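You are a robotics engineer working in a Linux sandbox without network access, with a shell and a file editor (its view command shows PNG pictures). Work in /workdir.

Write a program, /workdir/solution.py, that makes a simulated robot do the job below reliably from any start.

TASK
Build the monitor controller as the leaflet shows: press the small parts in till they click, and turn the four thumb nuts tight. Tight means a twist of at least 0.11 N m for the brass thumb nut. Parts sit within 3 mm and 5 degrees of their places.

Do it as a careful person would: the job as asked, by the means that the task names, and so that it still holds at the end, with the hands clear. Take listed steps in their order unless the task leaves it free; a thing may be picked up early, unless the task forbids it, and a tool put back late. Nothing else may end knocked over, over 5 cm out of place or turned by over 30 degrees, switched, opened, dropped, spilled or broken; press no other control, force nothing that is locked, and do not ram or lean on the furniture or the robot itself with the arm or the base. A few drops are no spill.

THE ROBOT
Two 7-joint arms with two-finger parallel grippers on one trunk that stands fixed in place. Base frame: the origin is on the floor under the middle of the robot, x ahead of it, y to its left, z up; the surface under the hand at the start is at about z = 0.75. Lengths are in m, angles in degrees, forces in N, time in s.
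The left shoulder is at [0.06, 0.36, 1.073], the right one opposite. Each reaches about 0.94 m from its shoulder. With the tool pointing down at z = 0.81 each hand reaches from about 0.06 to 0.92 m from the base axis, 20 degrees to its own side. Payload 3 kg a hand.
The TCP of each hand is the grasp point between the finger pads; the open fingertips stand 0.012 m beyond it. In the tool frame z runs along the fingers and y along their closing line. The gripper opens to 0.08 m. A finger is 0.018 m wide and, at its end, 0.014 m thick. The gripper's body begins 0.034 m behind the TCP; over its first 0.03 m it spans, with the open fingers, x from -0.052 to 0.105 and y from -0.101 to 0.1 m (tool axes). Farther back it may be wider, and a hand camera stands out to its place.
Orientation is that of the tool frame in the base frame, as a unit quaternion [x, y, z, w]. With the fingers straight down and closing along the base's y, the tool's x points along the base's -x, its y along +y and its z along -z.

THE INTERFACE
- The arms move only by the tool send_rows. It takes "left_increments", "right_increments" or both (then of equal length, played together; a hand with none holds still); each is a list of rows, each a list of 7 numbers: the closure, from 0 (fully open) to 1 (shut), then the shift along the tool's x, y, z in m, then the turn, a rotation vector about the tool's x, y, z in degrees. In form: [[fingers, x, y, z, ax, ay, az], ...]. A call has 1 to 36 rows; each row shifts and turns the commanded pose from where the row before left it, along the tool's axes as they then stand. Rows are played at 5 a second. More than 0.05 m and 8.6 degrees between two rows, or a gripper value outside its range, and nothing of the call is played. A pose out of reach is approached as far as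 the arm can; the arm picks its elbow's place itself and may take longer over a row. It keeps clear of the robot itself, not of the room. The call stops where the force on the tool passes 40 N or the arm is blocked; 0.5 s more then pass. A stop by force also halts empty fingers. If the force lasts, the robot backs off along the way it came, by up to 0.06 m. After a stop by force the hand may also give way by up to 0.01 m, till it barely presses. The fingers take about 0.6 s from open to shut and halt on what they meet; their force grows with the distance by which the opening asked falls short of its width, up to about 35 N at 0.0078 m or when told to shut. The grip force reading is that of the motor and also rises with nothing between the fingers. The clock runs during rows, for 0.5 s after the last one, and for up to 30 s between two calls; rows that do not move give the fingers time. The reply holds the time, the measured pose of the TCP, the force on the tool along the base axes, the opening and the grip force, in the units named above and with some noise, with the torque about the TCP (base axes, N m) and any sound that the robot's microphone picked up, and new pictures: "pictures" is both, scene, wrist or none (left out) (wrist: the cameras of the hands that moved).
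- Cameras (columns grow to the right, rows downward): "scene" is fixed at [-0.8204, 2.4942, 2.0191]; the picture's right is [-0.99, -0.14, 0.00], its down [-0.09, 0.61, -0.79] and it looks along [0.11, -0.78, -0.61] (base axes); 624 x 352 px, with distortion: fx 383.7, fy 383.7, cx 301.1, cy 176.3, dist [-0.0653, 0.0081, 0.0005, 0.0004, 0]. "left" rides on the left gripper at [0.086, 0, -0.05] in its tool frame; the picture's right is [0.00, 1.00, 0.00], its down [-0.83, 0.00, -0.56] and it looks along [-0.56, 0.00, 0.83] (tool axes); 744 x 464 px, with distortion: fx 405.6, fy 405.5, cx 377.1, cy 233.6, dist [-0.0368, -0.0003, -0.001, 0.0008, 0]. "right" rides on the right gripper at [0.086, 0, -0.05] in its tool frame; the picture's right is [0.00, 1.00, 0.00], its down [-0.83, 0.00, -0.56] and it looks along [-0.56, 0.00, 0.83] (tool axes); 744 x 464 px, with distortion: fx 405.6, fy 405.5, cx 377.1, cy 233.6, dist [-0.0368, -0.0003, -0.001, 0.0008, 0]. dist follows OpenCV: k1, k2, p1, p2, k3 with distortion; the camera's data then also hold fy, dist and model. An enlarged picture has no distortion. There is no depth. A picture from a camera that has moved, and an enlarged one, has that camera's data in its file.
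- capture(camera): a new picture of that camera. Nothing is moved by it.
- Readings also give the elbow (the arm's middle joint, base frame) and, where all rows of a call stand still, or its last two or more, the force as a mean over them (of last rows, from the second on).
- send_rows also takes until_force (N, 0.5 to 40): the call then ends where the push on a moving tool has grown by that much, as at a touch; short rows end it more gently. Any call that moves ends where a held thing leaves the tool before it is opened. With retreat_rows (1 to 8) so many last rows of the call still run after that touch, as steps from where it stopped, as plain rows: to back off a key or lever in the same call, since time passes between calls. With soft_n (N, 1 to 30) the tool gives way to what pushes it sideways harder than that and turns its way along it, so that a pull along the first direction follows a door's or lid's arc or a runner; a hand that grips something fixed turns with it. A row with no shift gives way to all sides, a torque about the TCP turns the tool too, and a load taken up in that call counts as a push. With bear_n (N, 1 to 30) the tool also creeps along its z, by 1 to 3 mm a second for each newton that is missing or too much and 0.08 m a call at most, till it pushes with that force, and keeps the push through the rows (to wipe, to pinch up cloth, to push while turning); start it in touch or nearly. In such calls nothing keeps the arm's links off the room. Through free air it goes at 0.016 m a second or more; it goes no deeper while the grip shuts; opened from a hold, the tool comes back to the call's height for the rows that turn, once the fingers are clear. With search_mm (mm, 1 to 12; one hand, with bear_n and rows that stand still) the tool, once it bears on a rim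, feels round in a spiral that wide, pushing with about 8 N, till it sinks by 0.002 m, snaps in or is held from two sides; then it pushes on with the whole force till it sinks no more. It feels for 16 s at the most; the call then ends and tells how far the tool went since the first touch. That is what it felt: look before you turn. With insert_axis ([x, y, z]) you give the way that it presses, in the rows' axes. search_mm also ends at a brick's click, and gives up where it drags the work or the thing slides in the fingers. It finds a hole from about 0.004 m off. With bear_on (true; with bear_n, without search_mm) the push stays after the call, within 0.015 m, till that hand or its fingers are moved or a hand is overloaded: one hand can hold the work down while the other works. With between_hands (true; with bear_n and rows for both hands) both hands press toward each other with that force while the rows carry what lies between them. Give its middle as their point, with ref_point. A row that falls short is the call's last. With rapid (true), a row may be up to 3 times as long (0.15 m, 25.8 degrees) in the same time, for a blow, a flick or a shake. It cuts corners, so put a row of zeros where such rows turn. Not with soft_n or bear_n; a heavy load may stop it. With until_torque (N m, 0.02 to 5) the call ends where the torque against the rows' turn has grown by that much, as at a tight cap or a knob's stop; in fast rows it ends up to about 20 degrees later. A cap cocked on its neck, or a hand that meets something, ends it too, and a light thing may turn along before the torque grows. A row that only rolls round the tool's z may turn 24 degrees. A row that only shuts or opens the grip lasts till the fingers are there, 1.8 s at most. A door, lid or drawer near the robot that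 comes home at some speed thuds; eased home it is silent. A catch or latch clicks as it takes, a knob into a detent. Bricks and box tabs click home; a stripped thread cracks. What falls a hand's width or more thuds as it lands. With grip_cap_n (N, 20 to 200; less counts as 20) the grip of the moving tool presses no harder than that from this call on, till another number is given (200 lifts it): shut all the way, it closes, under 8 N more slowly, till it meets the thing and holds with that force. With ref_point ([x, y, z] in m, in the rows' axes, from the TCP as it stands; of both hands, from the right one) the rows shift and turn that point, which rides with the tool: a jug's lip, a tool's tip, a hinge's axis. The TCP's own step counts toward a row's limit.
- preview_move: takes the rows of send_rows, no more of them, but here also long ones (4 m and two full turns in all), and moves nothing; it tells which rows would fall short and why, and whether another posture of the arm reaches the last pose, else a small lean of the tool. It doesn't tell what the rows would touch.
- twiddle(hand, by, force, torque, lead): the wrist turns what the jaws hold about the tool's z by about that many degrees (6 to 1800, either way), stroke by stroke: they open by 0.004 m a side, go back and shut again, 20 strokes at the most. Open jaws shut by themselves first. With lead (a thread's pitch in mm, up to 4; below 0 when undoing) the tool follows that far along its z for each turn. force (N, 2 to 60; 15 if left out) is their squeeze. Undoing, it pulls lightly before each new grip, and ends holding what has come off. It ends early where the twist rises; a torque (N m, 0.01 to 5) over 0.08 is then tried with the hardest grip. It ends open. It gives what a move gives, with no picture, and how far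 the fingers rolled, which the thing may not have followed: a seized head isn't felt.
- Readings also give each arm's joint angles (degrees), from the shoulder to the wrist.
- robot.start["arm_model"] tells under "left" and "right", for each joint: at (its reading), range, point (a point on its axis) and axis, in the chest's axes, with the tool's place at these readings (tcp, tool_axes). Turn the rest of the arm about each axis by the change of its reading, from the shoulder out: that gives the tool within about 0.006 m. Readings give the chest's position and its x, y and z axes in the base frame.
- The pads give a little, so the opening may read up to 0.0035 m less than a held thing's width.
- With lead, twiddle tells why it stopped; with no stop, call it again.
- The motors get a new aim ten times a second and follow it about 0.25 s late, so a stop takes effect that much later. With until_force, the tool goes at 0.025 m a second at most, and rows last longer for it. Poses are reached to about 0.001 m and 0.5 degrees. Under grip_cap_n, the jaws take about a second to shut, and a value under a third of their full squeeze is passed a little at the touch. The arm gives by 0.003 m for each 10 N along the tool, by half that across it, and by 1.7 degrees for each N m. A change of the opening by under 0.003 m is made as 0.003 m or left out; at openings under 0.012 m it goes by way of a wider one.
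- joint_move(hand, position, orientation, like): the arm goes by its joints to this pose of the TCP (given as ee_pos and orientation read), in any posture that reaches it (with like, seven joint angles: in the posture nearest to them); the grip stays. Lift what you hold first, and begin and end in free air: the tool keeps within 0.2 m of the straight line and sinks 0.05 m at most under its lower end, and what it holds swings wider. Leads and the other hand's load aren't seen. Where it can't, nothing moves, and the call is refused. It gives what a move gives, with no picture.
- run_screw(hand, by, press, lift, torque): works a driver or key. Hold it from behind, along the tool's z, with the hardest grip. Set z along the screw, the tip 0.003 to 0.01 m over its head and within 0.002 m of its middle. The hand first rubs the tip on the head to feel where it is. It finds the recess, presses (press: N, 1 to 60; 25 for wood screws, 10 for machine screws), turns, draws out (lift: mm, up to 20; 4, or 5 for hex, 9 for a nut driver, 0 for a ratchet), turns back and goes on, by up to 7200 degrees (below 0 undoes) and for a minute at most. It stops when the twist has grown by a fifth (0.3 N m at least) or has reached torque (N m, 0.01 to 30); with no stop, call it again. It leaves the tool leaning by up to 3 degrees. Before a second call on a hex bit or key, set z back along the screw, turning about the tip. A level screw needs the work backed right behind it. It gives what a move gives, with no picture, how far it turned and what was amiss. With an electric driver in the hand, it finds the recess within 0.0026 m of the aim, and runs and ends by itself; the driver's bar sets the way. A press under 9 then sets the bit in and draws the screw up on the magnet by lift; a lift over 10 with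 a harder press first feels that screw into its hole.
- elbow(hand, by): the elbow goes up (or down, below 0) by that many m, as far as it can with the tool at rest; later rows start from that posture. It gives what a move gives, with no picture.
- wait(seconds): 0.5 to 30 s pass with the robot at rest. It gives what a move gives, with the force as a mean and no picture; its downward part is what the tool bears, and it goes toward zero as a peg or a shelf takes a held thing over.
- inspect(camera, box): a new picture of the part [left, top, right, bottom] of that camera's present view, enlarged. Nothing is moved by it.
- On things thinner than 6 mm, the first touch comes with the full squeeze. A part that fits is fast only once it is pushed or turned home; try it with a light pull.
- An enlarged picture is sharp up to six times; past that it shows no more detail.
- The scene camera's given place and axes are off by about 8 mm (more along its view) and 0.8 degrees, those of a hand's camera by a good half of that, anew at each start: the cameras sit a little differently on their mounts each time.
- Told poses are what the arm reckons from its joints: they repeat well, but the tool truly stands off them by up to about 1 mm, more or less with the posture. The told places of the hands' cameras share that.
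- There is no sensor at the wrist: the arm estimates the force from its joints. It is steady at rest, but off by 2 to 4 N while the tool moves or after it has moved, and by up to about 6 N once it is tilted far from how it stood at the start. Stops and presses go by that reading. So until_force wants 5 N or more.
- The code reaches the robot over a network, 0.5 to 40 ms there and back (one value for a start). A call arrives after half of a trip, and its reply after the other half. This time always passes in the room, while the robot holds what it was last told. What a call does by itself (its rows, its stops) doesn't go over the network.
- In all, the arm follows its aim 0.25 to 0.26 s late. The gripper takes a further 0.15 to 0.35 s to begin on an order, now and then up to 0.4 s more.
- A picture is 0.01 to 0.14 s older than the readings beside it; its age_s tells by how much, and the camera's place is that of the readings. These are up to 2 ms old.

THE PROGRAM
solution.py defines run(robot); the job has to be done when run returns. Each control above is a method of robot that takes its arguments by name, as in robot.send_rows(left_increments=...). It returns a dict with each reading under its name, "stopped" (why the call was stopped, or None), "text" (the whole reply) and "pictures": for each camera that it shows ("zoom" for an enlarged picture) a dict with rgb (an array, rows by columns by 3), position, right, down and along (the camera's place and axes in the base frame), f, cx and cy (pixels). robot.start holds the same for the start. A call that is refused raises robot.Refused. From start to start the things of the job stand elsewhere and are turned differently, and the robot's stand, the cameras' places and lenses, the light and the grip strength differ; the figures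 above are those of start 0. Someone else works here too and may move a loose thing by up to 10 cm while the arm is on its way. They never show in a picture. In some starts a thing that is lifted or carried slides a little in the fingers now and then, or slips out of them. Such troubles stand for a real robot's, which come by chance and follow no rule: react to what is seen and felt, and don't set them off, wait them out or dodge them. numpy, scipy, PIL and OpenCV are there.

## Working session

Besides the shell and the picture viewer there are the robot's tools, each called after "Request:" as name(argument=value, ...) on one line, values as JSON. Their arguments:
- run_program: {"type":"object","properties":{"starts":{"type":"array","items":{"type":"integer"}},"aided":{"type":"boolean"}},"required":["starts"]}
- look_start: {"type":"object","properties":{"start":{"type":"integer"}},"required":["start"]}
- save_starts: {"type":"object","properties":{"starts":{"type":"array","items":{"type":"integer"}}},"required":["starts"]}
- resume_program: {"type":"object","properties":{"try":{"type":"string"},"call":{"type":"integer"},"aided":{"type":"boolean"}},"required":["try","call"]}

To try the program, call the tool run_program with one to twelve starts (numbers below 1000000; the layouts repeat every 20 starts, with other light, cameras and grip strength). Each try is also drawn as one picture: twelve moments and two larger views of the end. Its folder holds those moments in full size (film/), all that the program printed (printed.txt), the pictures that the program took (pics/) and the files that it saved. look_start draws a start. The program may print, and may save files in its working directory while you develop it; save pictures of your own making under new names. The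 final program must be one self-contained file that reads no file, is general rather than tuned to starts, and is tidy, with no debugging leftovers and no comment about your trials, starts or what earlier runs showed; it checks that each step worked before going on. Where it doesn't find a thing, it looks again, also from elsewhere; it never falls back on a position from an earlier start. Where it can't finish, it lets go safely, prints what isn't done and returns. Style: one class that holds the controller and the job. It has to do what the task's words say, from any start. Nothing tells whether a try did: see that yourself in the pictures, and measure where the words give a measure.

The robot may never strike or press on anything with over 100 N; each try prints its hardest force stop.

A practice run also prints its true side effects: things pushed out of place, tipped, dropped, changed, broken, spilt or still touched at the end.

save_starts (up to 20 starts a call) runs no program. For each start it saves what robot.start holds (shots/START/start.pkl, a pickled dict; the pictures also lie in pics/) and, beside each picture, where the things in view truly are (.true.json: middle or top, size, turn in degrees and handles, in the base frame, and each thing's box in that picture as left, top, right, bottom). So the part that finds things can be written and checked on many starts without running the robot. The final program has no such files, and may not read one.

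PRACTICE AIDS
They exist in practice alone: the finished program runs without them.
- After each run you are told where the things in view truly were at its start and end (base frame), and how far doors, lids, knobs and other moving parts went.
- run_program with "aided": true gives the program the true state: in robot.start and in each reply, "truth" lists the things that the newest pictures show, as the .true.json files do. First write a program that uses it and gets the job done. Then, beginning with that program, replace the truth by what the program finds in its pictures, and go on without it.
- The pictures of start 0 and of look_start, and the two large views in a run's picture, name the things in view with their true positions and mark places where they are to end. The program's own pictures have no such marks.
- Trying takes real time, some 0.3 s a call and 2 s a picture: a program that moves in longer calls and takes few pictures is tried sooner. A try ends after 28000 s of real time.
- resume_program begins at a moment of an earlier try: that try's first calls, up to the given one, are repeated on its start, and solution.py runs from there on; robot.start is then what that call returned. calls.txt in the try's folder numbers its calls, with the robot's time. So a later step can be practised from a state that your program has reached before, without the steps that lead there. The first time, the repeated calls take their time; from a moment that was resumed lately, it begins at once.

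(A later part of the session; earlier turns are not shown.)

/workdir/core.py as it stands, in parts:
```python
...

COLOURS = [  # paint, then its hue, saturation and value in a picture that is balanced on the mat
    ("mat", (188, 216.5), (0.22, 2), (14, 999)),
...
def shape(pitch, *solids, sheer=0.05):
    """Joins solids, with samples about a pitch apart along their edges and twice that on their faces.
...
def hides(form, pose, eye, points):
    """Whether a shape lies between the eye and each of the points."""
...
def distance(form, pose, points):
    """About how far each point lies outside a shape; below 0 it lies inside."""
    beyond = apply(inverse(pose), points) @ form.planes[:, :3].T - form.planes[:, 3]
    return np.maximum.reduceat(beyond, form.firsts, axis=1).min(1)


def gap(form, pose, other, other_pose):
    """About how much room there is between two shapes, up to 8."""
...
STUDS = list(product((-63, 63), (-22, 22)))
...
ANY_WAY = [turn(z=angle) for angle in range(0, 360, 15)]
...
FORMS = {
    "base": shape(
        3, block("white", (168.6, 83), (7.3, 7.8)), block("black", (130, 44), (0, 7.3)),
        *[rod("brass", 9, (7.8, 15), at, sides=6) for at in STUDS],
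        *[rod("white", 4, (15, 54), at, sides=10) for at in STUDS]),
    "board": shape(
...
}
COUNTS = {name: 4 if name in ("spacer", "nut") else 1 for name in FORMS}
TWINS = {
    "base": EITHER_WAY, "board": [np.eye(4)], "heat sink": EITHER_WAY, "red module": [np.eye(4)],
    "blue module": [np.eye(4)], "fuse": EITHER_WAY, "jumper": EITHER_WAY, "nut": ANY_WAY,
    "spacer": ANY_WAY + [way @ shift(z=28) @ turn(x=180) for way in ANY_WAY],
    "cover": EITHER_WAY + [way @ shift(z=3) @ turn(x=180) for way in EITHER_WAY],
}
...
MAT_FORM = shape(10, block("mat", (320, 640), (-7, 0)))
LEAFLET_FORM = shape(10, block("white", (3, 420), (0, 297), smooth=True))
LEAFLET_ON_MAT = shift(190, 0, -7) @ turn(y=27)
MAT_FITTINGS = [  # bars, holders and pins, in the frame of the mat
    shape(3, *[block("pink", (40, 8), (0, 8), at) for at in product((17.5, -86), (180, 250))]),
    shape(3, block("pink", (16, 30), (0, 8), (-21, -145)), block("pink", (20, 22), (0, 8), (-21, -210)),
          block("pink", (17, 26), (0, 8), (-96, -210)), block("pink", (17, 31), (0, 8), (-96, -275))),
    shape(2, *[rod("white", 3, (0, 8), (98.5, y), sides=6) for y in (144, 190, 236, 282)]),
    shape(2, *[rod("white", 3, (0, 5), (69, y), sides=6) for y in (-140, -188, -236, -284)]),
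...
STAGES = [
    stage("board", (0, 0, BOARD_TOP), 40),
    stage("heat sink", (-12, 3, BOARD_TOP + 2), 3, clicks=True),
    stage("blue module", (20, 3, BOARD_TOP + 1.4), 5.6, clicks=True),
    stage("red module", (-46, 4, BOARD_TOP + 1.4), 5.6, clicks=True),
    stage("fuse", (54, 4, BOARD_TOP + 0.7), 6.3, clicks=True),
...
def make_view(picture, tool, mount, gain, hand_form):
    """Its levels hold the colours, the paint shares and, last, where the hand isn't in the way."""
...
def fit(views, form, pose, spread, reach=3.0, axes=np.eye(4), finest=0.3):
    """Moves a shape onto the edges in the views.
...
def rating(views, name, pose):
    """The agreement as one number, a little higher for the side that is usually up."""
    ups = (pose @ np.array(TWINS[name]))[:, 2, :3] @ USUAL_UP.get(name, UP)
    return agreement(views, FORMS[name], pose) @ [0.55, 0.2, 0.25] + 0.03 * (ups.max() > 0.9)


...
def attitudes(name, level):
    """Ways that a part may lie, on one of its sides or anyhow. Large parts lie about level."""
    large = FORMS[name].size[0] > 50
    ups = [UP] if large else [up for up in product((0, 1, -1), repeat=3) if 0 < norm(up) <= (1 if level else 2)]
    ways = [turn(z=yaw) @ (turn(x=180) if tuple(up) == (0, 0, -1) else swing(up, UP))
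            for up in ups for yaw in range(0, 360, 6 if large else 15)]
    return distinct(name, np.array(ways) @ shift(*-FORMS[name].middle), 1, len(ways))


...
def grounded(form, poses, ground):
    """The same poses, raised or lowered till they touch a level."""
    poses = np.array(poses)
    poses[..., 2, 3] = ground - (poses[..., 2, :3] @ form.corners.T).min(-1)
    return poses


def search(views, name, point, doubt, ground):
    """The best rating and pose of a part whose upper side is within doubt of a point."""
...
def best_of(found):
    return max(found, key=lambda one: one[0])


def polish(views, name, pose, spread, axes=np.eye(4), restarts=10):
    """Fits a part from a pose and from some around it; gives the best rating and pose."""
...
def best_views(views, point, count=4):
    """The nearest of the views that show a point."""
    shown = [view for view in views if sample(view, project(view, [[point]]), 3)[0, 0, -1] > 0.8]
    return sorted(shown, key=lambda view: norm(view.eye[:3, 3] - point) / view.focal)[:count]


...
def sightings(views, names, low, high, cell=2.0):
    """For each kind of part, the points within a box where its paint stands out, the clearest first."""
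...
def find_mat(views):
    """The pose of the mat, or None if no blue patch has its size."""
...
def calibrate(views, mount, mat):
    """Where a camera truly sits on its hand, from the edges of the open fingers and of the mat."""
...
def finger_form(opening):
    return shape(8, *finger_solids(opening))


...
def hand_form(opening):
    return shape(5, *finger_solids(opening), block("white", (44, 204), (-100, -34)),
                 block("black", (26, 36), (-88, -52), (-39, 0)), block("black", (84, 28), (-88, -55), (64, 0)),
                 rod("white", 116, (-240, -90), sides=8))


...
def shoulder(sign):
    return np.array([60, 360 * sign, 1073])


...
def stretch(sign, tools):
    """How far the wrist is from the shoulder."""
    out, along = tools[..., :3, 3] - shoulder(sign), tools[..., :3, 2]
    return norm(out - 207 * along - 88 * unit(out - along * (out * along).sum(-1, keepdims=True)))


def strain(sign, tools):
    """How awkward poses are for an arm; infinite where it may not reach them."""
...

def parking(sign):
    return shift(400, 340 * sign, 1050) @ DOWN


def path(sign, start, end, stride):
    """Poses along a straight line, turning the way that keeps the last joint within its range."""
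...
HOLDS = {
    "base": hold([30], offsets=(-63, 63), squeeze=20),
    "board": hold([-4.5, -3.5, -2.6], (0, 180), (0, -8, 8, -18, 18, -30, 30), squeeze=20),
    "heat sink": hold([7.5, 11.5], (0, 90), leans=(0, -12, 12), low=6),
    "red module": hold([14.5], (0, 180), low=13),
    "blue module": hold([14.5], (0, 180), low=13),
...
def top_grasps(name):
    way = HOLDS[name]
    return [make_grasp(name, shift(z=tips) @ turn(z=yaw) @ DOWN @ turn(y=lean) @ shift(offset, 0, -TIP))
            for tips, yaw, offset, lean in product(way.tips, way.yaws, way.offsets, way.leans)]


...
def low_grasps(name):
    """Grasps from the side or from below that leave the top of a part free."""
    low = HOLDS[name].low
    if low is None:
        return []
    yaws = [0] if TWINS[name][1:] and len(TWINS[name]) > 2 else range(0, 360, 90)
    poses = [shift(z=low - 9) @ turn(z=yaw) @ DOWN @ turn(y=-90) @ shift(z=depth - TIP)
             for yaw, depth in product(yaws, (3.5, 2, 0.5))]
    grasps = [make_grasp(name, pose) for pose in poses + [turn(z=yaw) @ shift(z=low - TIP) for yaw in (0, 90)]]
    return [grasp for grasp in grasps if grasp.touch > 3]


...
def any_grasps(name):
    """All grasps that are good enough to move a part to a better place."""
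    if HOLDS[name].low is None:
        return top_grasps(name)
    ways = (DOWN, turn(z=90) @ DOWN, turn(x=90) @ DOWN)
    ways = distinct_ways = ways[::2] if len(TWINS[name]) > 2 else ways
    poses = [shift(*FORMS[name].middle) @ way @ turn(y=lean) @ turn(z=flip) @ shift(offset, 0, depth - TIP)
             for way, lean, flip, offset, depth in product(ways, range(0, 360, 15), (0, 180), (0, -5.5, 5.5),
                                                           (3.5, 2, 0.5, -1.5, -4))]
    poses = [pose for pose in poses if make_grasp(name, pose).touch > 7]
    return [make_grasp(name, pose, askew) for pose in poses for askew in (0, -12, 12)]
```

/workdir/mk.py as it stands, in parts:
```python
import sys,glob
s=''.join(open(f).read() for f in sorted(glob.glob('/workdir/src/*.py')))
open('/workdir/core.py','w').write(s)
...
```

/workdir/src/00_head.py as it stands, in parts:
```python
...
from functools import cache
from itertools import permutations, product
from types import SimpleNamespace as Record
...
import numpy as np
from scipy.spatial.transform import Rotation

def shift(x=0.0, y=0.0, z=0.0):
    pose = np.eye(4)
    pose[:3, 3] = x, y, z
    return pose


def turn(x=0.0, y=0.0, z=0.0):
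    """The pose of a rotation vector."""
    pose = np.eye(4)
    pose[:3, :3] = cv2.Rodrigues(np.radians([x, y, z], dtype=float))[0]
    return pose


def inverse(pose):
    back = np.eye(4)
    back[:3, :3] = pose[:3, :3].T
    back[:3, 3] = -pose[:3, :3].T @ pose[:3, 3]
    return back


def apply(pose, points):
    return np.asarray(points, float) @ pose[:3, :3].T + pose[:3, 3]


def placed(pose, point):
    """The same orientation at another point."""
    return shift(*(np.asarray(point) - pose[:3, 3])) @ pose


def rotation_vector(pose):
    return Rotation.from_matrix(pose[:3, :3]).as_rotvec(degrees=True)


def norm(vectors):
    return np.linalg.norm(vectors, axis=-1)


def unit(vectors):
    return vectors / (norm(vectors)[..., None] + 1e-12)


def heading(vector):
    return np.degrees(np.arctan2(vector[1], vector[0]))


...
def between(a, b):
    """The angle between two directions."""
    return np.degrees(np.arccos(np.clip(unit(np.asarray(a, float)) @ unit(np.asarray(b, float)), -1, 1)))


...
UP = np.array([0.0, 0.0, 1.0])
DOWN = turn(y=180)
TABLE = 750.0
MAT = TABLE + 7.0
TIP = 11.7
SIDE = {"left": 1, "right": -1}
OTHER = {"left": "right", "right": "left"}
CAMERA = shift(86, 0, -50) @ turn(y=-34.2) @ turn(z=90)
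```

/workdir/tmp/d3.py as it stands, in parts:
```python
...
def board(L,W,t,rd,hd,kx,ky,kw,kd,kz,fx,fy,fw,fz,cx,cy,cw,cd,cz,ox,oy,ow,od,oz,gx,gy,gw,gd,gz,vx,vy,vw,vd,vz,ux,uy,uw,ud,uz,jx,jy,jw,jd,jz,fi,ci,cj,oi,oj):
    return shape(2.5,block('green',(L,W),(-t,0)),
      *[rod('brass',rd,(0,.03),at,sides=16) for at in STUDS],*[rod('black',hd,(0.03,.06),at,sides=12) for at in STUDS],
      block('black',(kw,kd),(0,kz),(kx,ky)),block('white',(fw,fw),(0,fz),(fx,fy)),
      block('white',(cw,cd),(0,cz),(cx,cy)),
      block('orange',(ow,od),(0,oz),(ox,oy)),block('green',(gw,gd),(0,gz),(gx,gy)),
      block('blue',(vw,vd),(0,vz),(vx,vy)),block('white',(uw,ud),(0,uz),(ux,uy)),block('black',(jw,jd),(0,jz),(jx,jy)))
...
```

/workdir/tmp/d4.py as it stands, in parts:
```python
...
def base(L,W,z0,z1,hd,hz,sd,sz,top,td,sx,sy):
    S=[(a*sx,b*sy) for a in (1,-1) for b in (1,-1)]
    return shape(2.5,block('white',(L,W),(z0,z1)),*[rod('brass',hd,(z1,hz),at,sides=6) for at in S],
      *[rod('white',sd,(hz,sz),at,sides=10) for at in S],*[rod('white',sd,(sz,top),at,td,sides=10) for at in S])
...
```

```bash
cd /workdir && python3 - <<'E'
def sub(f,a,b,n=1):
    s=open(f).read(); assert a in s,(f,a); open(f,'w').write(s.replace(a,b) if n==0 else s.replace(a,b,n))
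sub('src/30_hand.py','yaws = [0] if TWINS[name][1:] and len(TWINS[name]) > 2 else range(0, 360, 90)','yaws = [0] if name in ROUND else range(0, 360, 90)')
sub('src/30_hand.py','''    ways = (DOWN, turn(z=90) @ DOWN, turn(x=90) @ DOWN)
    ways = distinct_ways = ways[::2] if len(TWINS[name]) > 2 else ways
''','''    ways = (DOWN, turn(x=90) @ DOWN, turn(z=90) @ DOWN)[:2 if name in ROUND else 3]
''')
sub('src/15_parts.py','COUNTS = {name: 4 if name in ("spacer", "nut") else 1 for name in FORMS}','ROUND = ("spacer", "nut")\nLARGE = ("base", "board", "cover")')
sub('src/25_search.py','    large = FORMS[name].size[0] > 50\n','    large = name in LARGE\n')
sub('src/00_head.py','SIDE = {"left": 1, "right": -1}\nOTHER = {"left": "right", "right": "left"}\nCAMERA = shift(86, 0, -50) @ turn(y=-34.2) @ turn(z=90)\n','')
E
cat > src/40_builder.py <<'E'
class Builder:
    """Drives the two arms, keeps track of where everything is, and builds the controller."""

    def __init__(self, robot):
        self.robot = robot
        self.hands = [Record(side=side, sign=sign, load=None, closure=0.0, lens=robot.start["pictures"][side])
                      for side, sign in (("left", 1), ("right", -1))]
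        self.read(robot.start)
        for hand, other in zip(self.hands, self.hands[::-1]):
            eye = shift(*1000 * np.array(hand.lens["position"]))
            axes = np.transpose([hand.lens[axis] for axis in ("right", "down", "along")])
            eye[:3, :3] = Rotation.from_matrix(axes).as_matrix()
            hand.other, hand.aim, hand.mount = other, hand.tool, inverse(hand.tool) @ eye
        self.base = Record(name="base", form=FORMS["base"], pose=None, seat=np.eye(4))
        self.built, self.loose, self.fixtures = [self.base], [], []
        self.mat = self.leaflet = self.last_goal = None
        self.phantoms, self.setbacks, self.surveys, self.clicked = [], [], 0, False

    # Motion

    def read(self, reply):
        for hand in self.hands:
            hand.tool = shift(*1000 * np.array(reply[hand.side + "_ee_pos"]))
            hand.tool[:3, :3] = Rotation.from_quat(reply[hand.side + "_orientation"]).as_matrix()
            hand.width = 1000 * reply[hand.side + "_width"]
            hand.elbow = 1000 * np.array(reply[hand.side + "_elbow"])
            if hand.load:
                hand.load.pose = hand.tool @ hand.hold
        if any(sound in str(reply.get("heard")) for sound in ("snap", "click")):
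            self.clicked = True
        return reply

    def send(self, hand, poses, **options):
        """Plays poses as rows and keeps track of the commanded pose. Tells whether a touch ended them."""
        steps = [inverse(before) @ after for before, after in zip([hand.aim, *poses], poses)]
        rows = [[hand.closure, *(step[:3, 3] / 1000).tolist(), *rotation_vector(step).tolist()] for step in steps]
        stopped = self.read(self.robot.send_rows(**{hand.side + "_increments": rows}, **options))["stopped"]
        if not stopped:
            hand.aim = poses[-1]
        elif "on the row's line" in stopped:
            start, along = hand.aim[:3, 3], unit(poses[-1][:3, 3] - hand.aim[:3, 3])
            hand.aim = placed(poses[-1], start + along * ((hand.tool[:3, 3] - start) @ along))
        else:
            hand.aim = hand.tool
        if stopped and not ("until_force" in options and "force" in stopped):
            raise RuntimeError(stopped)
        return bool(stopped)

    def move(self, hand, goal, stride=32, high=False):
        """Moves through free air; if high, then above all parts and with the elbow kept in."""
        poses = path(hand.sign, hand.aim, goal, stride)
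        poses = [self.lifted(hand, pose) for pose in poses] if high else poses
        for chunk in np.array_split(poses, len(poses) // 12 + 1):
            self.send(hand, [*chunk, chunk[-1]])
            outward = unit(np.cross(UP, hand.tool[:3, 3] - 207 * hand.tool[:3, 2] - shoulder(hand.sign)))
            if high and (hand.elbow - shoulder(hand.sign)) @ outward * hand.sign > 70:
                self.read(self.robot.elbow(hand=hand.side, by=0.3))
        for _ in range(2):
            error = inverse(hand.tool) @ hand.aim
            if norm(error[:3, 3]) < 2 and norm(rotation_vector(error)) < 1.2:
                return
            hand.aim = hand.tool
            self.send(hand, path(hand.sign, hand.aim, poses[-1], 10)[:35] + poses[-1:])
        hand.aim = hand.tool
        raise RuntimeError(f"the {hand.side} hand doesn't get to where it should")

    def feel(self, hand, goal, force=8, stride=4):
        """Moves the measured pose to a goal, or till it touches. Tells whether it did touch."""
        goal = goal @ inverse(hand.tool) @ hand.aim
        poses = path(hand.sign, hand.aim, goal, max(stride, norm(goal[:3, 3] - hand.aim[:3, 3]) / 30))
        return self.send(hand, poses + poses[-1:], until_force=force)

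    def lifted(self, hand, pose):
        """A pose moved, where need be, up above the studs and away from the leaflet."""
        points = apply(pose, hand_form(round(hand.width)).corners)
        if hand.load:
            points = np.vstack([points, apply(pose @ hand.hold, hand.load.form.corners)])
        rise = max(MAT + 75 - points[:, 2].min(), 0)
        if self.leaflet is None:
            return shift(z=rise) @ pose
        facing = self.leaflet[:3, 0]
        depth = ((points + rise * UP - self.leaflet[:3, 3]) @ facing).max() + 15
        return shift(-max(depth, 0) / facing[0], 0, rise) @ pose

    def travel(self, hand, goal, opening=None, alone=True):
        """Goes up, across and down; the other hand gets out of the way first."""
        if alone:
            self.park(hand.other)
        if norm((self.lifted(hand, hand.aim) - hand.aim)[:3, 3]) > 2:
            self.move(hand, self.lifted(hand, hand.aim), 20)
        self.last_goal = hand, goal
        self.move(hand, goal, high=True)
        if opening and abs(hand.width - opening) > 1:
            self.open(hand, opening)
        if norm((hand.aim - goal)[:3, 3]) > 0.1:
            self.move(hand, goal, 12)

    def park(self, hand):
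        if norm((hand.aim - parking(hand.sign))[:3, 3]) > 10:
            self.travel(hand, parking(hand.sign), alone=False)

    def open(self, hand, opening, **options):
        hand.closure = float(np.clip(1 - opening / 80, 0, 1))
        self.send(hand, [hand.aim] * 2, **options)

    def shut(self, hand, name, grasp):
        self.open(hand, 0, grip_cap_n=HOLDS[name].squeeze)
        if not -3.6 < hand.width - grasp.width < 1.5:
            raise RuntimeError(f"the fingers shut to {hand.width:.1f} mm on the {name}")

    def release(self, hand, opening):
        self.loose.append(hand.load)
        hand.load = None
        self.open(hand, opening)

    # Looking

    def picture(self, hand, point=None, radius=0):
        """A view through a hand's camera, enlarged round a point if one is given."""
        size = np.array(hand.lens["rgb"].shape[1::-1])
        middle = half = size / 2
        if point is not None:
            x, y, z = apply(inverse(hand.tool @ hand.mount), point) * [hand.lens["f"], hand.lens["f"], 1]
            half = half * np.clip(hand.lens["f"] * radius / z / half[1], 0.17, 1)
            middle = np.clip([x / z + hand.lens["cx"], y / z + hand.lens["cy"]], half, size - half)
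        box = np.r_[middle - half, middle + half].round().astype(int).tolist()
        picture = self.read(self.robot.inspect(camera=hand.side, box=box))["pictures"]["zoom"]
        if self.mat is None:
            colours = picture["rgb"][::4, ::4].reshape(-1, 3).astype(float)
            bluish = np.vstack([colours[colours[:, 2] > 1.5 * colours[:, 0] + 5], MAT_COLOUR])
            hand.gain = MAT_COLOUR / np.maximum(np.median(bluish, axis=0), 10)
        view = make_view(picture, hand.tool, hand.mount, hand.gain, finger_form(round(hand.width)))
        view.carried = [(hand.load.form, hand.load.pose)] if hand.load else []
        return view

    def close_up(self, hand, thing):
        return self.picture(hand, apply(thing.pose, thing.form.middle), norm(thing.form.size) / 2 + 10)

    def obstacles(self, but=None):
        return self.fixtures + [(thing.form, thing.pose) for thing in self.built + self.loose if thing is not but]

    def screen(self, views, thing):
        """Notes in each view what hides some of a thing."""
        points = apply(thing.pose, thing.form.frame[::3])
        for view in views:
            others = self.obstacles(thing) + [other for other in view.carried if other[0] is not thing.form]
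            view.screens = [other for other in others if hides(*other, view.eye[:3, 3], points).any()]
        return views

    def ground(self, point):
        return MAT if (abs(apply(inverse(self.mat), point)[:2]) < MAT_FORM.size[:2] / 2).all() else TABLE

    def overlook(self, hand, x, y, z):
        """A wide view from a camera position."""
        tool = turn(y=12) @ DOWN
        self.travel(hand, placed(tool, [x, y, z] - (tool @ hand.mount)[:3, 3]), opening=80)
        return self.picture(hand)

    def orient(self):
        """Finds the mat, then learns from it where the cameras sit."""
        views = []
        for x, y in ((335, 200), (480, 330), (400, 60)):
            views += [self.overlook(hand, x, hand.sign * y, MAT + 410) for hand in self.hands]
            self.mat = find_mat(views)
            if self.mat is not None:
                break
        else:
            raise RuntimeError("the mat isn't to be seen")
        self.leaflet = self.mat @ LEAFLET_ON_MAT
        views = self.survey()
        for hand, own in zip(self.hands, (views[:4], views[4:])):
            hand.mount, self.mat = calibrate(own, hand.mount, self.mat)
            for view in own:
                view.eye = view.tool @ hand.mount
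        self.mat = shift(*self.mat[:2, 3], MAT) @ turn(z=heading(self.mat[:3, 0]))
        self.leaflet = fit(views, LEAFLET_FORM, self.mat @ LEAFLET_ON_MAT, [5, 15, 0.3, 0.1, 0.5, 2], reach=16)
        self.fixtures = [(MAT_FORM, shift(z=-1.5) @ self.mat), (LEAFLET_FORM, self.leaflet),
                         *[(form, self.mat) for form in MAT_FITTINGS]]
        self.take_stock(views)

    def survey(self):
        """Four wide views by each hand, from other places each time."""
        stray = np.random.default_rng(self.surveys).uniform(-1, 1, 3) * [40, 50, 20] * (self.surveys > 0)
        self.surveys += 1
        spots = {1: [(-210, 330, 330), (-60, 330, 300), (-60, 110, 300), (-210, 110, 330)],
                 -1: [(-210, -230, 330), (-60, -230, 300), (-60, -20, 300), (-210, -20, 330)]}
        return [self.overlook(hand, *(self.mat[:3, 3] + spot + stray)) for hand in self.hands for spot in spots[hand.sign]]

    def take_stock(self, views):
        """Finds the work and all loose parts in the views of a survey."""
        host = self.host("board")
        wanted = [stage.name for stage in STAGES[len(self.built) - 1:]]
        margin = np.array([50, 40, 0]) * min(self.surveys - 1, 3)
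        seen = sightings(views, {host.name, *wanted}, self.mat[:3, 3] + [-195, -420, -1] - margin,
                         self.mat[:3, 3] + [186, 450, 37 + 20 * (len(self.built) > 1)] + margin * [0, 1, 0])
        found = self.candidates(views, host.name, seen[host.name], [host] * (host.pose is not None), host.seat[2, 3])
        score, pose = best_of(found + [(0, None)])
        if score < 0.3:
            raise RuntimeError(f"the {host.name} isn't to be seen")
        self.place_work(pose @ inverse(host.seat))
        known, self.loose = self.loose, []
        for names in (set(wanted) & set(LARGE), set(wanted) - set(LARGE)):
            found = [(score, name, pose) for name in sorted(names) for score, pose in self.candidates(
                views, name, seen[name], [thing for thing in known if thing.name == name], 8 * (name == "cover"))]
            for score, name, pose in sorted(found, key=lambda one: -one[0]):
                points = apply(pose, FORMS[name].skin.point)
                inside = np.any([distance(*other, points) < -1 for other in self.obstacles()], axis=0)
                twice = any(norm(apply(thing.pose, thing.form.middle) - points.mean(0)) < 8 for thing in self.loose)
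                missing = wanted.count(name) > sum(thing.name == name for thing in self.loose)
                if score > 0.3 and missing and inside.mean() < 0.1 and not twice:
                    self.loose.append(Record(name=name, form=FORMS[name], pose=pose))

    def candidates(self, views, name, seen, known, height):
        """Ratings and poses for a kind of part, where it was known to be and where its paint was seen."""
        found = []
        for thing in known:
            near = best_views(views, apply(thing.pose, thing.form.middle))
            found += [polish(near, name, thing.pose, [1, 1, 1, 2, 2, 2], restarts=0)] if near else []
        for point in seen[:{"spacer": 30, "nut": 8, "cover": 5}.get(name, 3) + self.surveys - 1, :3]:
            point = np.r_[point[:2], MAT + height + 7] if name in LARGE else point
            near = best_views(views, point)
            found += [search(near, name, point, 45 if name in LARGE else 4, self.ground(point) + height)] if near else []
        return [(score - 0.15 * sum(name == other and norm((pose - there)[:3, 3]) < 25 for other, there in self.phantoms),
                 pose) for score, pose in found]

    def host(self, name):
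        """The built part of this name, or else the base."""
        return next((thing for thing in self.built if thing.name == name), self.base)

    def place_work(self, base_pose):
        for thing in self.built:
            thing.pose = base_pose @ thing.seat

    def views_of(self, thing):
        """Two close-ups of a thing from different sides."""
        middle, points = apply(thing.pose, thing.form.middle), apply(thing.pose, thing.form.skin.point[::8])
        blockers, options = [other for other in self.obstacles(thing) if other[0] is not FORMS["cover"]], []
        for hand, yaw, lean in product(self.hands, range(-180, 180, 30), (-15, 0, 12)):
            tool = turn(z=yaw) @ turn(y=lean) @ DOWN
            eye = tool @ hand.mount
            tool = self.lifted(hand, placed(tool, middle - eye[:3, 2] * (240 if thing.name in LARGE else 190) - eye[:3, 3]))
            eye = apply(tool, hand.mount[:3, 3])
            cost = strain(hand.sign, tool) + self.setback(hand, tool) + between(middle - eye, (tool @ hand.mount)[:3, 2]) / 10
            if cost < 9:
                cost += 4 * np.any([hides(*other, eye, points) for other in blockers], axis=0).mean()
                options.append(Record(cost=cost + abs(yaw) / 120, hand=hand, tool=tool, ray=middle - eye))
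        pairs = [pair for pair in combinations(options, 2)
                 if pair[0].hand is pair[1].hand and between(pair[0].ray, pair[1].ray) > 27]
        if not pairs:
            raise RuntimeError(f"the {thing.name} is out of reach")
        views = []
        for option in min(pairs, key=lambda pair: pair[0].cost + pair[1].cost):
            self.travel(option.hand, option.tool, opening=80)
            views.append(self.close_up(option.hand, thing))
        return self.screen(views, thing)

    def study(self, thing):
        """Measures the pose of a loose part from close by."""
        name, views = thing.name, self.views_of(thing)
        middle = apply(thing.pose, thing.form.middle)
        ground, top = self.ground(middle), apply(thing.pose, thing.form.corners)[:, 2].max()
        found = [polish(views, name, thing.pose, [3, 3, 2, 5, 5, 8], restarts=0)]
        if name not in LARGE:
            found.append(search(views, name, np.r_[middle[:2], top - 2], 4, ground))
        score, pose = polish(views, name, best_of(found)[1], [0.8, 0.8, 0.8, *[90 / norm(thing.form.size)] * 3])
        if score < 0.36:
            self.phantoms.append((name, thing.pose))
            raise RuntimeError(f"the {name} isn't where it was seen")
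        if name in ROUND:
            pose = pose @ turn(z=heading(pose[2, :2]) - 90)
        thing.pose = shift(z=max(ground - apply(pose, thing.form.frame)[:, 2].min(), 0) * (
            self.ground(min(apply(pose, thing.form.frame), key=lambda point: point[2])) == ground)) @ pose

    def sight_work(self, views, name, reach=4):
        """Brings the pose of the work up to date by its base or its board."""
        host = self.host(name)
        pose = fit(self.screen(views, host), host.form, host.pose, [reach, reach, 0.8, 0.3, 0.3, reach], reach)
        if rating(views, host.name, pose) < 0.3:
            raise RuntimeError(f"the {host.name} has moved")
        self.place_work(pose @ inverse(host.seat))

    def sight_load(self, hand):
        """Measures how a part sits in the fingers."""
        load = hand.load
        views = self.screen([self.close_up(hand, load)], load)
        spread = [1, 0.3, 0.5, 0.5, 0.7, 0.5] if load.name in LARGE else [0.7, 0.3, 0.7, 0.7, 2, 0.7]
        score, load.pose = polish(views, load.name, load.pose, spread, hand.tool, restarts=4)
        hand.hold = inverse(hand.tool) @ load.pose
        if score < 0.25:
            raise RuntimeError(f"the {load.name} doesn't sit well in the fingers")

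    # Planning

    def setback(self, hand, tool):
        """A cost for poses near those at which something went wrong."""
        return sum(1.5 for failed, there in self.setbacks if failed is hand and norm((tool - there)[:3, 3]) < 60
                   and norm((tool - there)[:3, :3].ravel()) < 0.5)

    def room(self, tool, grasp, obstacles):
        """The least room that the hand has on its way into a grasp."""
        least = 8
        for opening, back in ((grasp.opening, 0), (round(grasp.width), 0), (grasp.opening, 12), (grasp.opening, 28)):
            form, pose = hand_form(opening), tool @ shift(z=-back)
            least = min(least, apply(pose, form.corners)[:, 2].min() - TABLE + 1.5)
            for other in obstacles:
                if least > 0.3 and norm(apply(other[1], other[0].middle) - tool[:3, 3]) < norm(other[0].size) / 2 + 150:
                    least = min(least, gap(form, pose, *other))
        return least

    def easiest(self, options, obstacles, onward=None):
        """The best of some (hand, grasp, tool poses) by strain, room and the cost of going on from it."""
        ranked = [(cost + grasp.cost, hand, grasp, tool) for hand, grasp, tools in options
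                  for cost, tool in zip(strain(hand.sign, tools), tools) if cost < np.inf]
        best, onward_costs = Record(cost=np.inf), {}
        for cost, hand, grasp, tool in sorted(ranked, key=lambda one: one[0]):
            key = hand.side, id(grasp)
            if cost + onward_costs.get(key, 0) < best.cost:
                cost += crowding(self.room(tool, grasp, obstacles)) + self.setback(hand, tool)
                if onward and cost < best.cost and key not in onward_costs:
                    onward_costs[key] = onward(hand, grasp).cost
                if cost + onward_costs.get(key, 0) < best.cost:
                    best = Record(cost=cost + onward_costs.get(key, 0), hand=hand, grasp=grasp, tool=tool)
        return best

    def plan_put(self, hand, grasp, stage):
        twins = np.array(TWINS["base" if stage.name == "board" else stage.name])
        twins = twins[-twins[:, 2, :3] @ grasp.pose[:3, 2] > 0.8]
        return self.easiest([(hand, grasp, self.base.pose @ shift(z=2) @ stage.seat @ twins @ grasp.pose)],
                            self.obstacles(hand.load))

    def plan_handover(self, giver, given, stage):
        """The pose of a part at which the other hand takes it from above, and that hand's grasp."""
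        taker, spot, best = giver.other, self.free_spots()[0] + 130 * UP, Record(cost=np.inf)
        meetings = np.array([shift(*spot) @ turn(x=-taker.sign * lean) @ turn(z=spin)
                             for lean in (30, 45, 60, 75, 90) for spin in range(0, 360, 15)])
        for grasp in top_grasps(stage.name):
            onward = self.plan_put(taker, grasp, stage).cost
            for twin in TWINS[stage.name] if onward < best.cost else []:
                costs = strain(giver.sign, meetings @ given.pose) + strain(taker.sign, meetings @ twin @ grasp.pose)
                if onward + costs.min() < best.cost:
                    room = gap(hand_form(round(given.width)), given.pose, hand_form(grasp.opening), twin @ grasp.pose)
                    cost = onward + costs.min() + crowding(room + 0.5)
                    if cost < best.cost:
                        best = Record(cost=cost, meeting=meetings[costs.argmin()], twin=twin, grasp=grasp)
        return best

    def plan_pick(self, thing, grasps, onward=None):
        poses = thing.pose @ np.array(TWINS[thing.name])
        return self.easiest([(hand, grasp, poses @ grasp.approach) for hand in self.hands for grasp in grasps],
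                            self.obstacles(thing), onward)

    def plan_fetch(self, thing, stage):
        """A pick from which a part gets to its seat: straight, or else by way of the other hand."""
        plan = self.plan_pick(thing, top_grasps(thing.name), lambda hand, grasp: self.plan_put(hand, grasp, stage))
        plan.straight = True
        if plan.cost == np.inf:
            plan = self.plan_pick(thing, low_grasps(thing.name), lambda hand, grasp: self.plan_handover(hand, grasp, stage))
            plan.straight = False
        return plan

    def free_spots(self):
        """Points on the mat with room round them, the handiest first."""
        spots = apply(self.mat, [(x, y, 0) for x in range(-130, 81, 15) for y in range(-270, 271, 15)])
        taken = np.vstack([apply(pose, form.frame[::4]) for form, pose in self.obstacles() if form is not MAT_FORM])
        room = KDTree(taken[:, :2]).query(spots[:, :2])[0]
        room[distance(self.base.form, self.base.pose, spots + 7.5 * UP) < 5] = 0
        return spots[np.argsort(norm(spots[:, :2] - [520, 0]) / 100 - np.minimum(room, 60) / 12)]

    def plan_set_down(self, hand, stage):
        """A tool pose that lays the held part level on a free spot, best one from which it can be fetched."""
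        load, grasp = hand.load, Record(**{**vars(hand.grasp), "pose": inverse(hand.hold)})
        ways = (attitudes(load.name, True)[:, None] @ np.array(TWINS[load.name])).reshape(-1, 4, 4)
        plans = []
        for spot in self.free_spots()[:60:3]:
            poses = grounded(load.form, shift(*spot) @ ways, MAT + 0.5)
            for pose in poses[np.argsort(strain(hand.sign, poses @ grasp.pose))[:8]]:
                plan = self.easiest([(hand, grasp, (pose @ grasp.pose)[None])], self.obstacles())
                if plan.cost < np.inf and all(gap(load.form, pose, *other) > 4 for other in self.obstacles()[1:]):
                    plans.append(plan)
                    if self.plan_fetch(Record(name=load.name, form=load.form, pose=pose), stage).cost < np.inf:
                        return plan.tool
            if len(plans) > 24:
                break
        if not plans:
            raise RuntimeError(f"there is no place to put the {load.name} down")
        return plans[0].tool

    # Handling

    def take(self, thing, plan):
        """Shuts a hand on a thing, after a last look at it."""
        hand, grasp, way = plan.hand, plan.grasp, inverse(thing.pose) @ plan.tool
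        self.travel(hand, plan.tool @ shift(z=-28), grasp.opening)
        views = self.screen([self.close_up(hand, thing)], thing)
        score, thing.pose = polish(views, thing.name, thing.pose, [1, 1, 0.3, 0.5, 0.5, 1], restarts=0)
        if score < 0.25:
            raise RuntimeError(f"the {thing.name} has moved")
        goal = thing.pose @ way
        self.feel(hand, goal @ shift(z=-9), stride=6)
        self.feel(hand, goal, stride=3)
        miss = apply(inverse(goal), hand.tool[:3, 3])
        if norm(miss) > 2.5:
            raise RuntimeError(f"the fingers meet something on their way to the {thing.name}")
        self.shut(hand, thing.name, grasp)
        return shift(-miss[0], 0, -miss[2]) @ inverse(grasp.pose)

    def carry(self, hand, thing, hold, grasp):
        hand.load, hand.hold, hand.grasp, hand.held_width = thing, hold, grasp, hand.width
        self.loose = [other for other in self.loose if other is not thing]

    def check_grip(self, hand):
        if hand.width < hand.held_width - 2.5:
            raise RuntimeError(f"the {hand.load.name} has slipped from the fingers")

    def pick(self, thing, plan):
        hand = plan.hand
        self.carry(hand, thing, self.take(thing, plan), plan.grasp)
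        self.move(hand, shift(z=25) @ hand.aim, 8)
        self.check_grip(hand)
        self.sight_load(hand)
        return hand

    def set_down(self, hand, stage):
        goal = self.plan_set_down(hand, stage)
        self.travel(hand, shift(z=22) @ goal)
        self.feel(hand, shift(z=-2) @ goal, force=6, stride=3)
        self.release(hand, hand.grasp.opening + 2)
        self.move(hand, hand.aim @ shift(z=-28), 10)

    def hand_over(self, giver, stage):
        taker, load = giver.other, giver.load
        plan = self.plan_handover(giver, Record(pose=inverse(giver.hold), width=giver.width), stage)
        if plan.cost == np.inf:
            raise RuntimeError(f"the other hand can't get at the {load.name}")
        self.travel(giver, plan.meeting @ inverse(giver.hold))
        self.check_grip(giver)
        self.sight_load(giver)
        way = plan.twin @ plan.grasp.pose
        self.travel(taker, load.pose @ way @ shift(z=-110), plan.grasp.opening, alone=False)
        views = []
        for offset in (shift(50, 0, -70), shift(z=-18)):
            self.move(taker, load.pose @ way @ offset, 16)
            views.append(self.close_up(taker, load))
            views[-1].screens = [(hand_form(round(giver.width)), giver.tool)]
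        score, pose = polish(views, load.name, load.pose, [1.5, 1.5, 1.5, 1.5, 1.5, 1.5], restarts=4)
        if score < 0.25:
            raise RuntimeError(f"the {load.name} isn't seen in the other hand")
        goal = pose @ way
        self.feel(taker, goal @ shift(z=-8))
        self.feel(taker, goal, stride=2.5)
        miss = apply(inverse(goal), taker.tool[:3, 3])
        if norm(miss) > 2:
            raise RuntimeError(f"the fingers meet something on their way to the {load.name}")
        self.shut(taker, load.name, plan.grasp)
        self.carry(taker, load, shift(-miss[0], 0, -miss[2]) @ inverse(plan.grasp.pose), plan.grasp)
        giver.load = None
        self.withdraw(giver)
        self.check_grip(taker)
        return taker

    def withdraw(self, hand):
        """Opens an empty hand and backs it away, also from the other hand."""
        self.open(hand, max(hand.width + 10, 14))
        self.move(hand, hand.aim @ shift(8, 0, -15), 6)
        self.move(hand, hand.aim @ shift(25, 0, -80), 25)

    def fetch(self, thing, stage):
        """Gets a part into a hand that can put it in. It is moved to a better place first if need be."""
        for _ in range(3):
            plan = self.plan_fetch(thing, stage)
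            if plan.cost < np.inf:
                hand = self.pick(thing, plan)
                return hand if plan.straight else self.hand_over(hand, stage)
            plan = self.plan_pick(thing, any_grasps(thing.name))
            if plan.cost == np.inf:
                break
            self.set_down(self.pick(thing, plan), stage)
            self.study(thing)
        raise RuntimeError(f"there is no way to grasp the {thing.name}")

    def insert(self, hand, stage):
        """Lowers the held part into its seat by sight and touch, and lets it go."""
        load = hand.load
        plan = self.plan_put(hand, Record(**{**vars(hand.grasp), "pose": inverse(hand.hold)}), stage)
        if plan.cost == np.inf:
            raise RuntimeError(f"the {load.name} can't be put in as it is held")
        seat = shift(z=-2) @ inverse(self.base.pose) @ plan.tool @ hand.hold
        if stage.name == "board":
            self.base.pose, seat = self.base.pose @ seat @ inverse(stage.seat), stage.seat

        def above(height, x=0, y=0):
            return self.base.pose @ shift(z=height) @ seat @ inverse(hand.hold) @ shift(x, y)

        host = "board" if stage.clicks else "base"
        aside = min((self.lifted(hand, above(stage.depth + 35, 0, y)) for y in (-65, 65)), key=lambda pose: strain(hand.sign, pose))
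        self.travel(hand, aside)
        self.check_grip(hand)
        self.sight_load(hand)
        views = [self.picture(hand)]
        self.sight_work(views, host)
        self.travel(hand, above(stage.depth + 9))
        self.check_grip(hand)
        self.sight_load(hand)
        views += [self.picture(hand)]
        self.sight_work(views, host, reach=1)
        self.clicked = False
        for x, y in ((0, 0), (0.9, 0), (-0.9, 0), (0, 0.8), (0, -0.8), (1.8, 0), (-1.8, 0)):
            self.feel(hand, above(stage.depth + 3, x, y))
            self.feel(hand, above(-1.5, x, y), force=7, stride=2.5)
            height = (inverse(self.base.pose) @ load.pose - seat)[2, 3]
            if height < stage.depth - 1.1:
                break
            self.move(hand, shift(z=stage.depth + 7 - height) @ hand.aim, 5)
        else:
            raise RuntimeError(f"the {load.name} doesn't go in")
        if stage.clicks and not self.clicked:
            self.feel(hand, shift(z=-16) @ hand.tool, force=16, stride=2)
        elif stage.name != "nut" and height > 1.5:
            self.feel(hand, shift(z=-height - 5) @ hand.tool, force=14, stride=2.5)
        self.release(hand, hand.grasp.opening)

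    def press(self, thing, stage):
        """Presses a part home with shut fingertips, till it clicks."""
        top = 2 * thing.form.middle[2]
        tips = Record(width=0, opening=0, cost=0)
        tools = self.base.pose @ stage.seat @ shift(z=top + 1.5 + TIP) @ np.array(ANY_WAY[::6]) @ DOWN
        plan = self.easiest([(hand, tips, tools) for hand in self.hands], self.obstacles(thing))
        if plan.cost == np.inf:
            raise RuntimeError(f"no hand can press the {thing.name}")
        hand = plan.hand
        self.travel(hand, plan.tool @ shift(z=-14), opening=0.1)
        for force, stride in ((30, 2), (38, 4)):
            if not self.clicked:
                self.feel(hand, plan.tool @ shift(z=28), force, stride)
                self.move(hand, plan.tool @ shift(z=-14), 8)

    def tighten(self, hand, nut):
        """Runs a nut down its stud till the twist is well over what is asked for."""
        for _ in range(7):
            reply = self.read(self.robot.twiddle(hand=hand.side, by=720, force=15, torque=0.16, lead=0.7))
            hand.aim, hand.closure = hand.tool, 1 - hand.width / 80
            if "twist" in str(reply["stopped"]):
                return
        raise RuntimeError("the nut doesn't get tight")

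    def confirm(self, thing, stage):
        """Checks by sight that a part is in its seat; from then on it belongs to the work."""
        self.loose = [other for other in self.loose if other is not thing]
        thing.seat, thing.pose = stage.seat, self.base.pose @ stage.seat
        self.built.append(thing)

    # The job

    def clear_base(self):
        """Slides the base a little if a stud is out of reach or too near the leaflet."""
        self.sight_work(self.views_of(self.base), "base")

        def trouble(slide):
            tools = shift(*slide) @ self.base.pose @ np.array([shift(*stud, 65) for stud in STUDS]) @ DOWN
            reach = np.min([stretch(hand.sign, tools) for hand in self.hands], axis=0).max()
            depth = ((tools[:, :3, 3] + 34 * UP - self.leaflet[:3, 3]) @ self.leaflet[:3, 0]).max() + 95
            return max(reach - 680, depth + 15, 0) + norm(slide) / 20

        slide = min((apply(turn(z=angle), [length, 0, 0]) for angle in range(120, 241, 15) for length in (0, 15, 25, 35, 42)),
                    key=trouble)
        if norm(slide):
            plan = self.plan_pick(self.base, top_grasps("base"))
            if plan.cost == np.inf:
                return
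            self.take(self.base, plan)
            self.feel(plan.hand, shift(*slide) @ plan.hand.tool, force=20)
            self.place_work(shift(*slide) @ self.base.pose)
            self.open(plan.hand, plan.grasp.opening + 4)
            self.move(plan.hand, shift(z=35) @ plan.hand.aim, 12)
            self.take_stock(self.survey())

    def install(self, stage):
        if stage.name == "board":
            self.clear_base()
        seat = self.base.pose @ stage.seat
        things = [thing for thing in self.loose if thing.name == stage.name]
        if not things:
            raise RuntimeError(f"no {stage.name} is to be seen")
        thing = min(things, key=lambda thing: norm((thing.pose - seat)[:3, 3]))
        self.study(thing)
        hand = self.fetch(thing, stage)
        self.insert(hand, stage)
        if stage.name == "nut":
            self.tighten(hand, thing)
        self.move(hand, shift(z=30) @ hand.aim, 8)
        if stage.clicks and not self.clicked:
            self.press(thing, stage)
        self.confirm(thing, stage)

    def recover(self, stage):
        """Gets the hands free and clear after a mishap, and takes stock anew."""
        self.setbacks.append(self.last_goal)
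        for hand in self.hands:
            if hand.load and hand.width < hand.held_width - 2.5:
                hand.load = None
            if not hand.load and norm((hand.aim - parking(hand.sign))[:3, 3]) > 10:
                self.withdraw(hand)
                self.park(hand)
        for hand in self.hands:
            if hand.load:
                self.set_down(hand, stage)
        self.take_stock(self.survey())

    def build(self):
        self.orient()
        for stage in STAGES:
            for attempt in range(8):
                try:
                    if attempt:
                        self.recover(stage)
                    self.install(stage)
                    break
                except (RuntimeError, self.robot.Refused) as mishap:
                    print(f"Trouble with the {stage.name}: {mishap}")
            else:
                break
        for hand in self.hands:
            self.park(hand)


def run(robot):
    Builder(robot).build()
E
python3 - <<'E'
def sub(f,a,b,n=1):
    s=open(f).read(); assert a in s,(f,a); open(f,'w').write(s.replace(a,b) if n==0 else s.replace(a,b,n))
import os; os.chdir('/workdir')
sub('src/00_head.py','from itertools import permutations, product','from itertools import combinations, permutations, product')
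sub('src/00_head.py','from scipy.spatial.transform','from scipy.spatial import KDTree\nfrom scipy.spatial.transform')
sub('src/10_shapes.py','COLOURS = [','MAT_COLOUR = np.array([62, 92, 125])\nCOLOURS = [')
sub('src/30_hand.py','def parking(','''def crowding(room):
    """The cost of passing something with so little room."""
    return 0.35 * max(3 - room, 0) ** 2 if room > 0.3 else np.inf


def parking(''')
E
python3 mk.py; python3 -m pyflakes core.py 2>&1 | head; grep -h "truth" -m1 runs/010_start22/solution.py | head -2; cat runs/010_start22/pics/$(ls runs/010_start22/pics | grep zoom | grep json | head -1)
```

```text
python3.13: No module named pyflakes
    truth={}; views=[]
{"position": [0.5305, 0.0776, 0.9847], "right": [0.0017, 1.0, -0.004], "down": [0.8281, 0.0008, 0.5607], "along": [0.5607, -0.0043, -0.8281], "f": 626.9, "cx": 562.6, "cy": 243.9, "age_s": 0.038}
```

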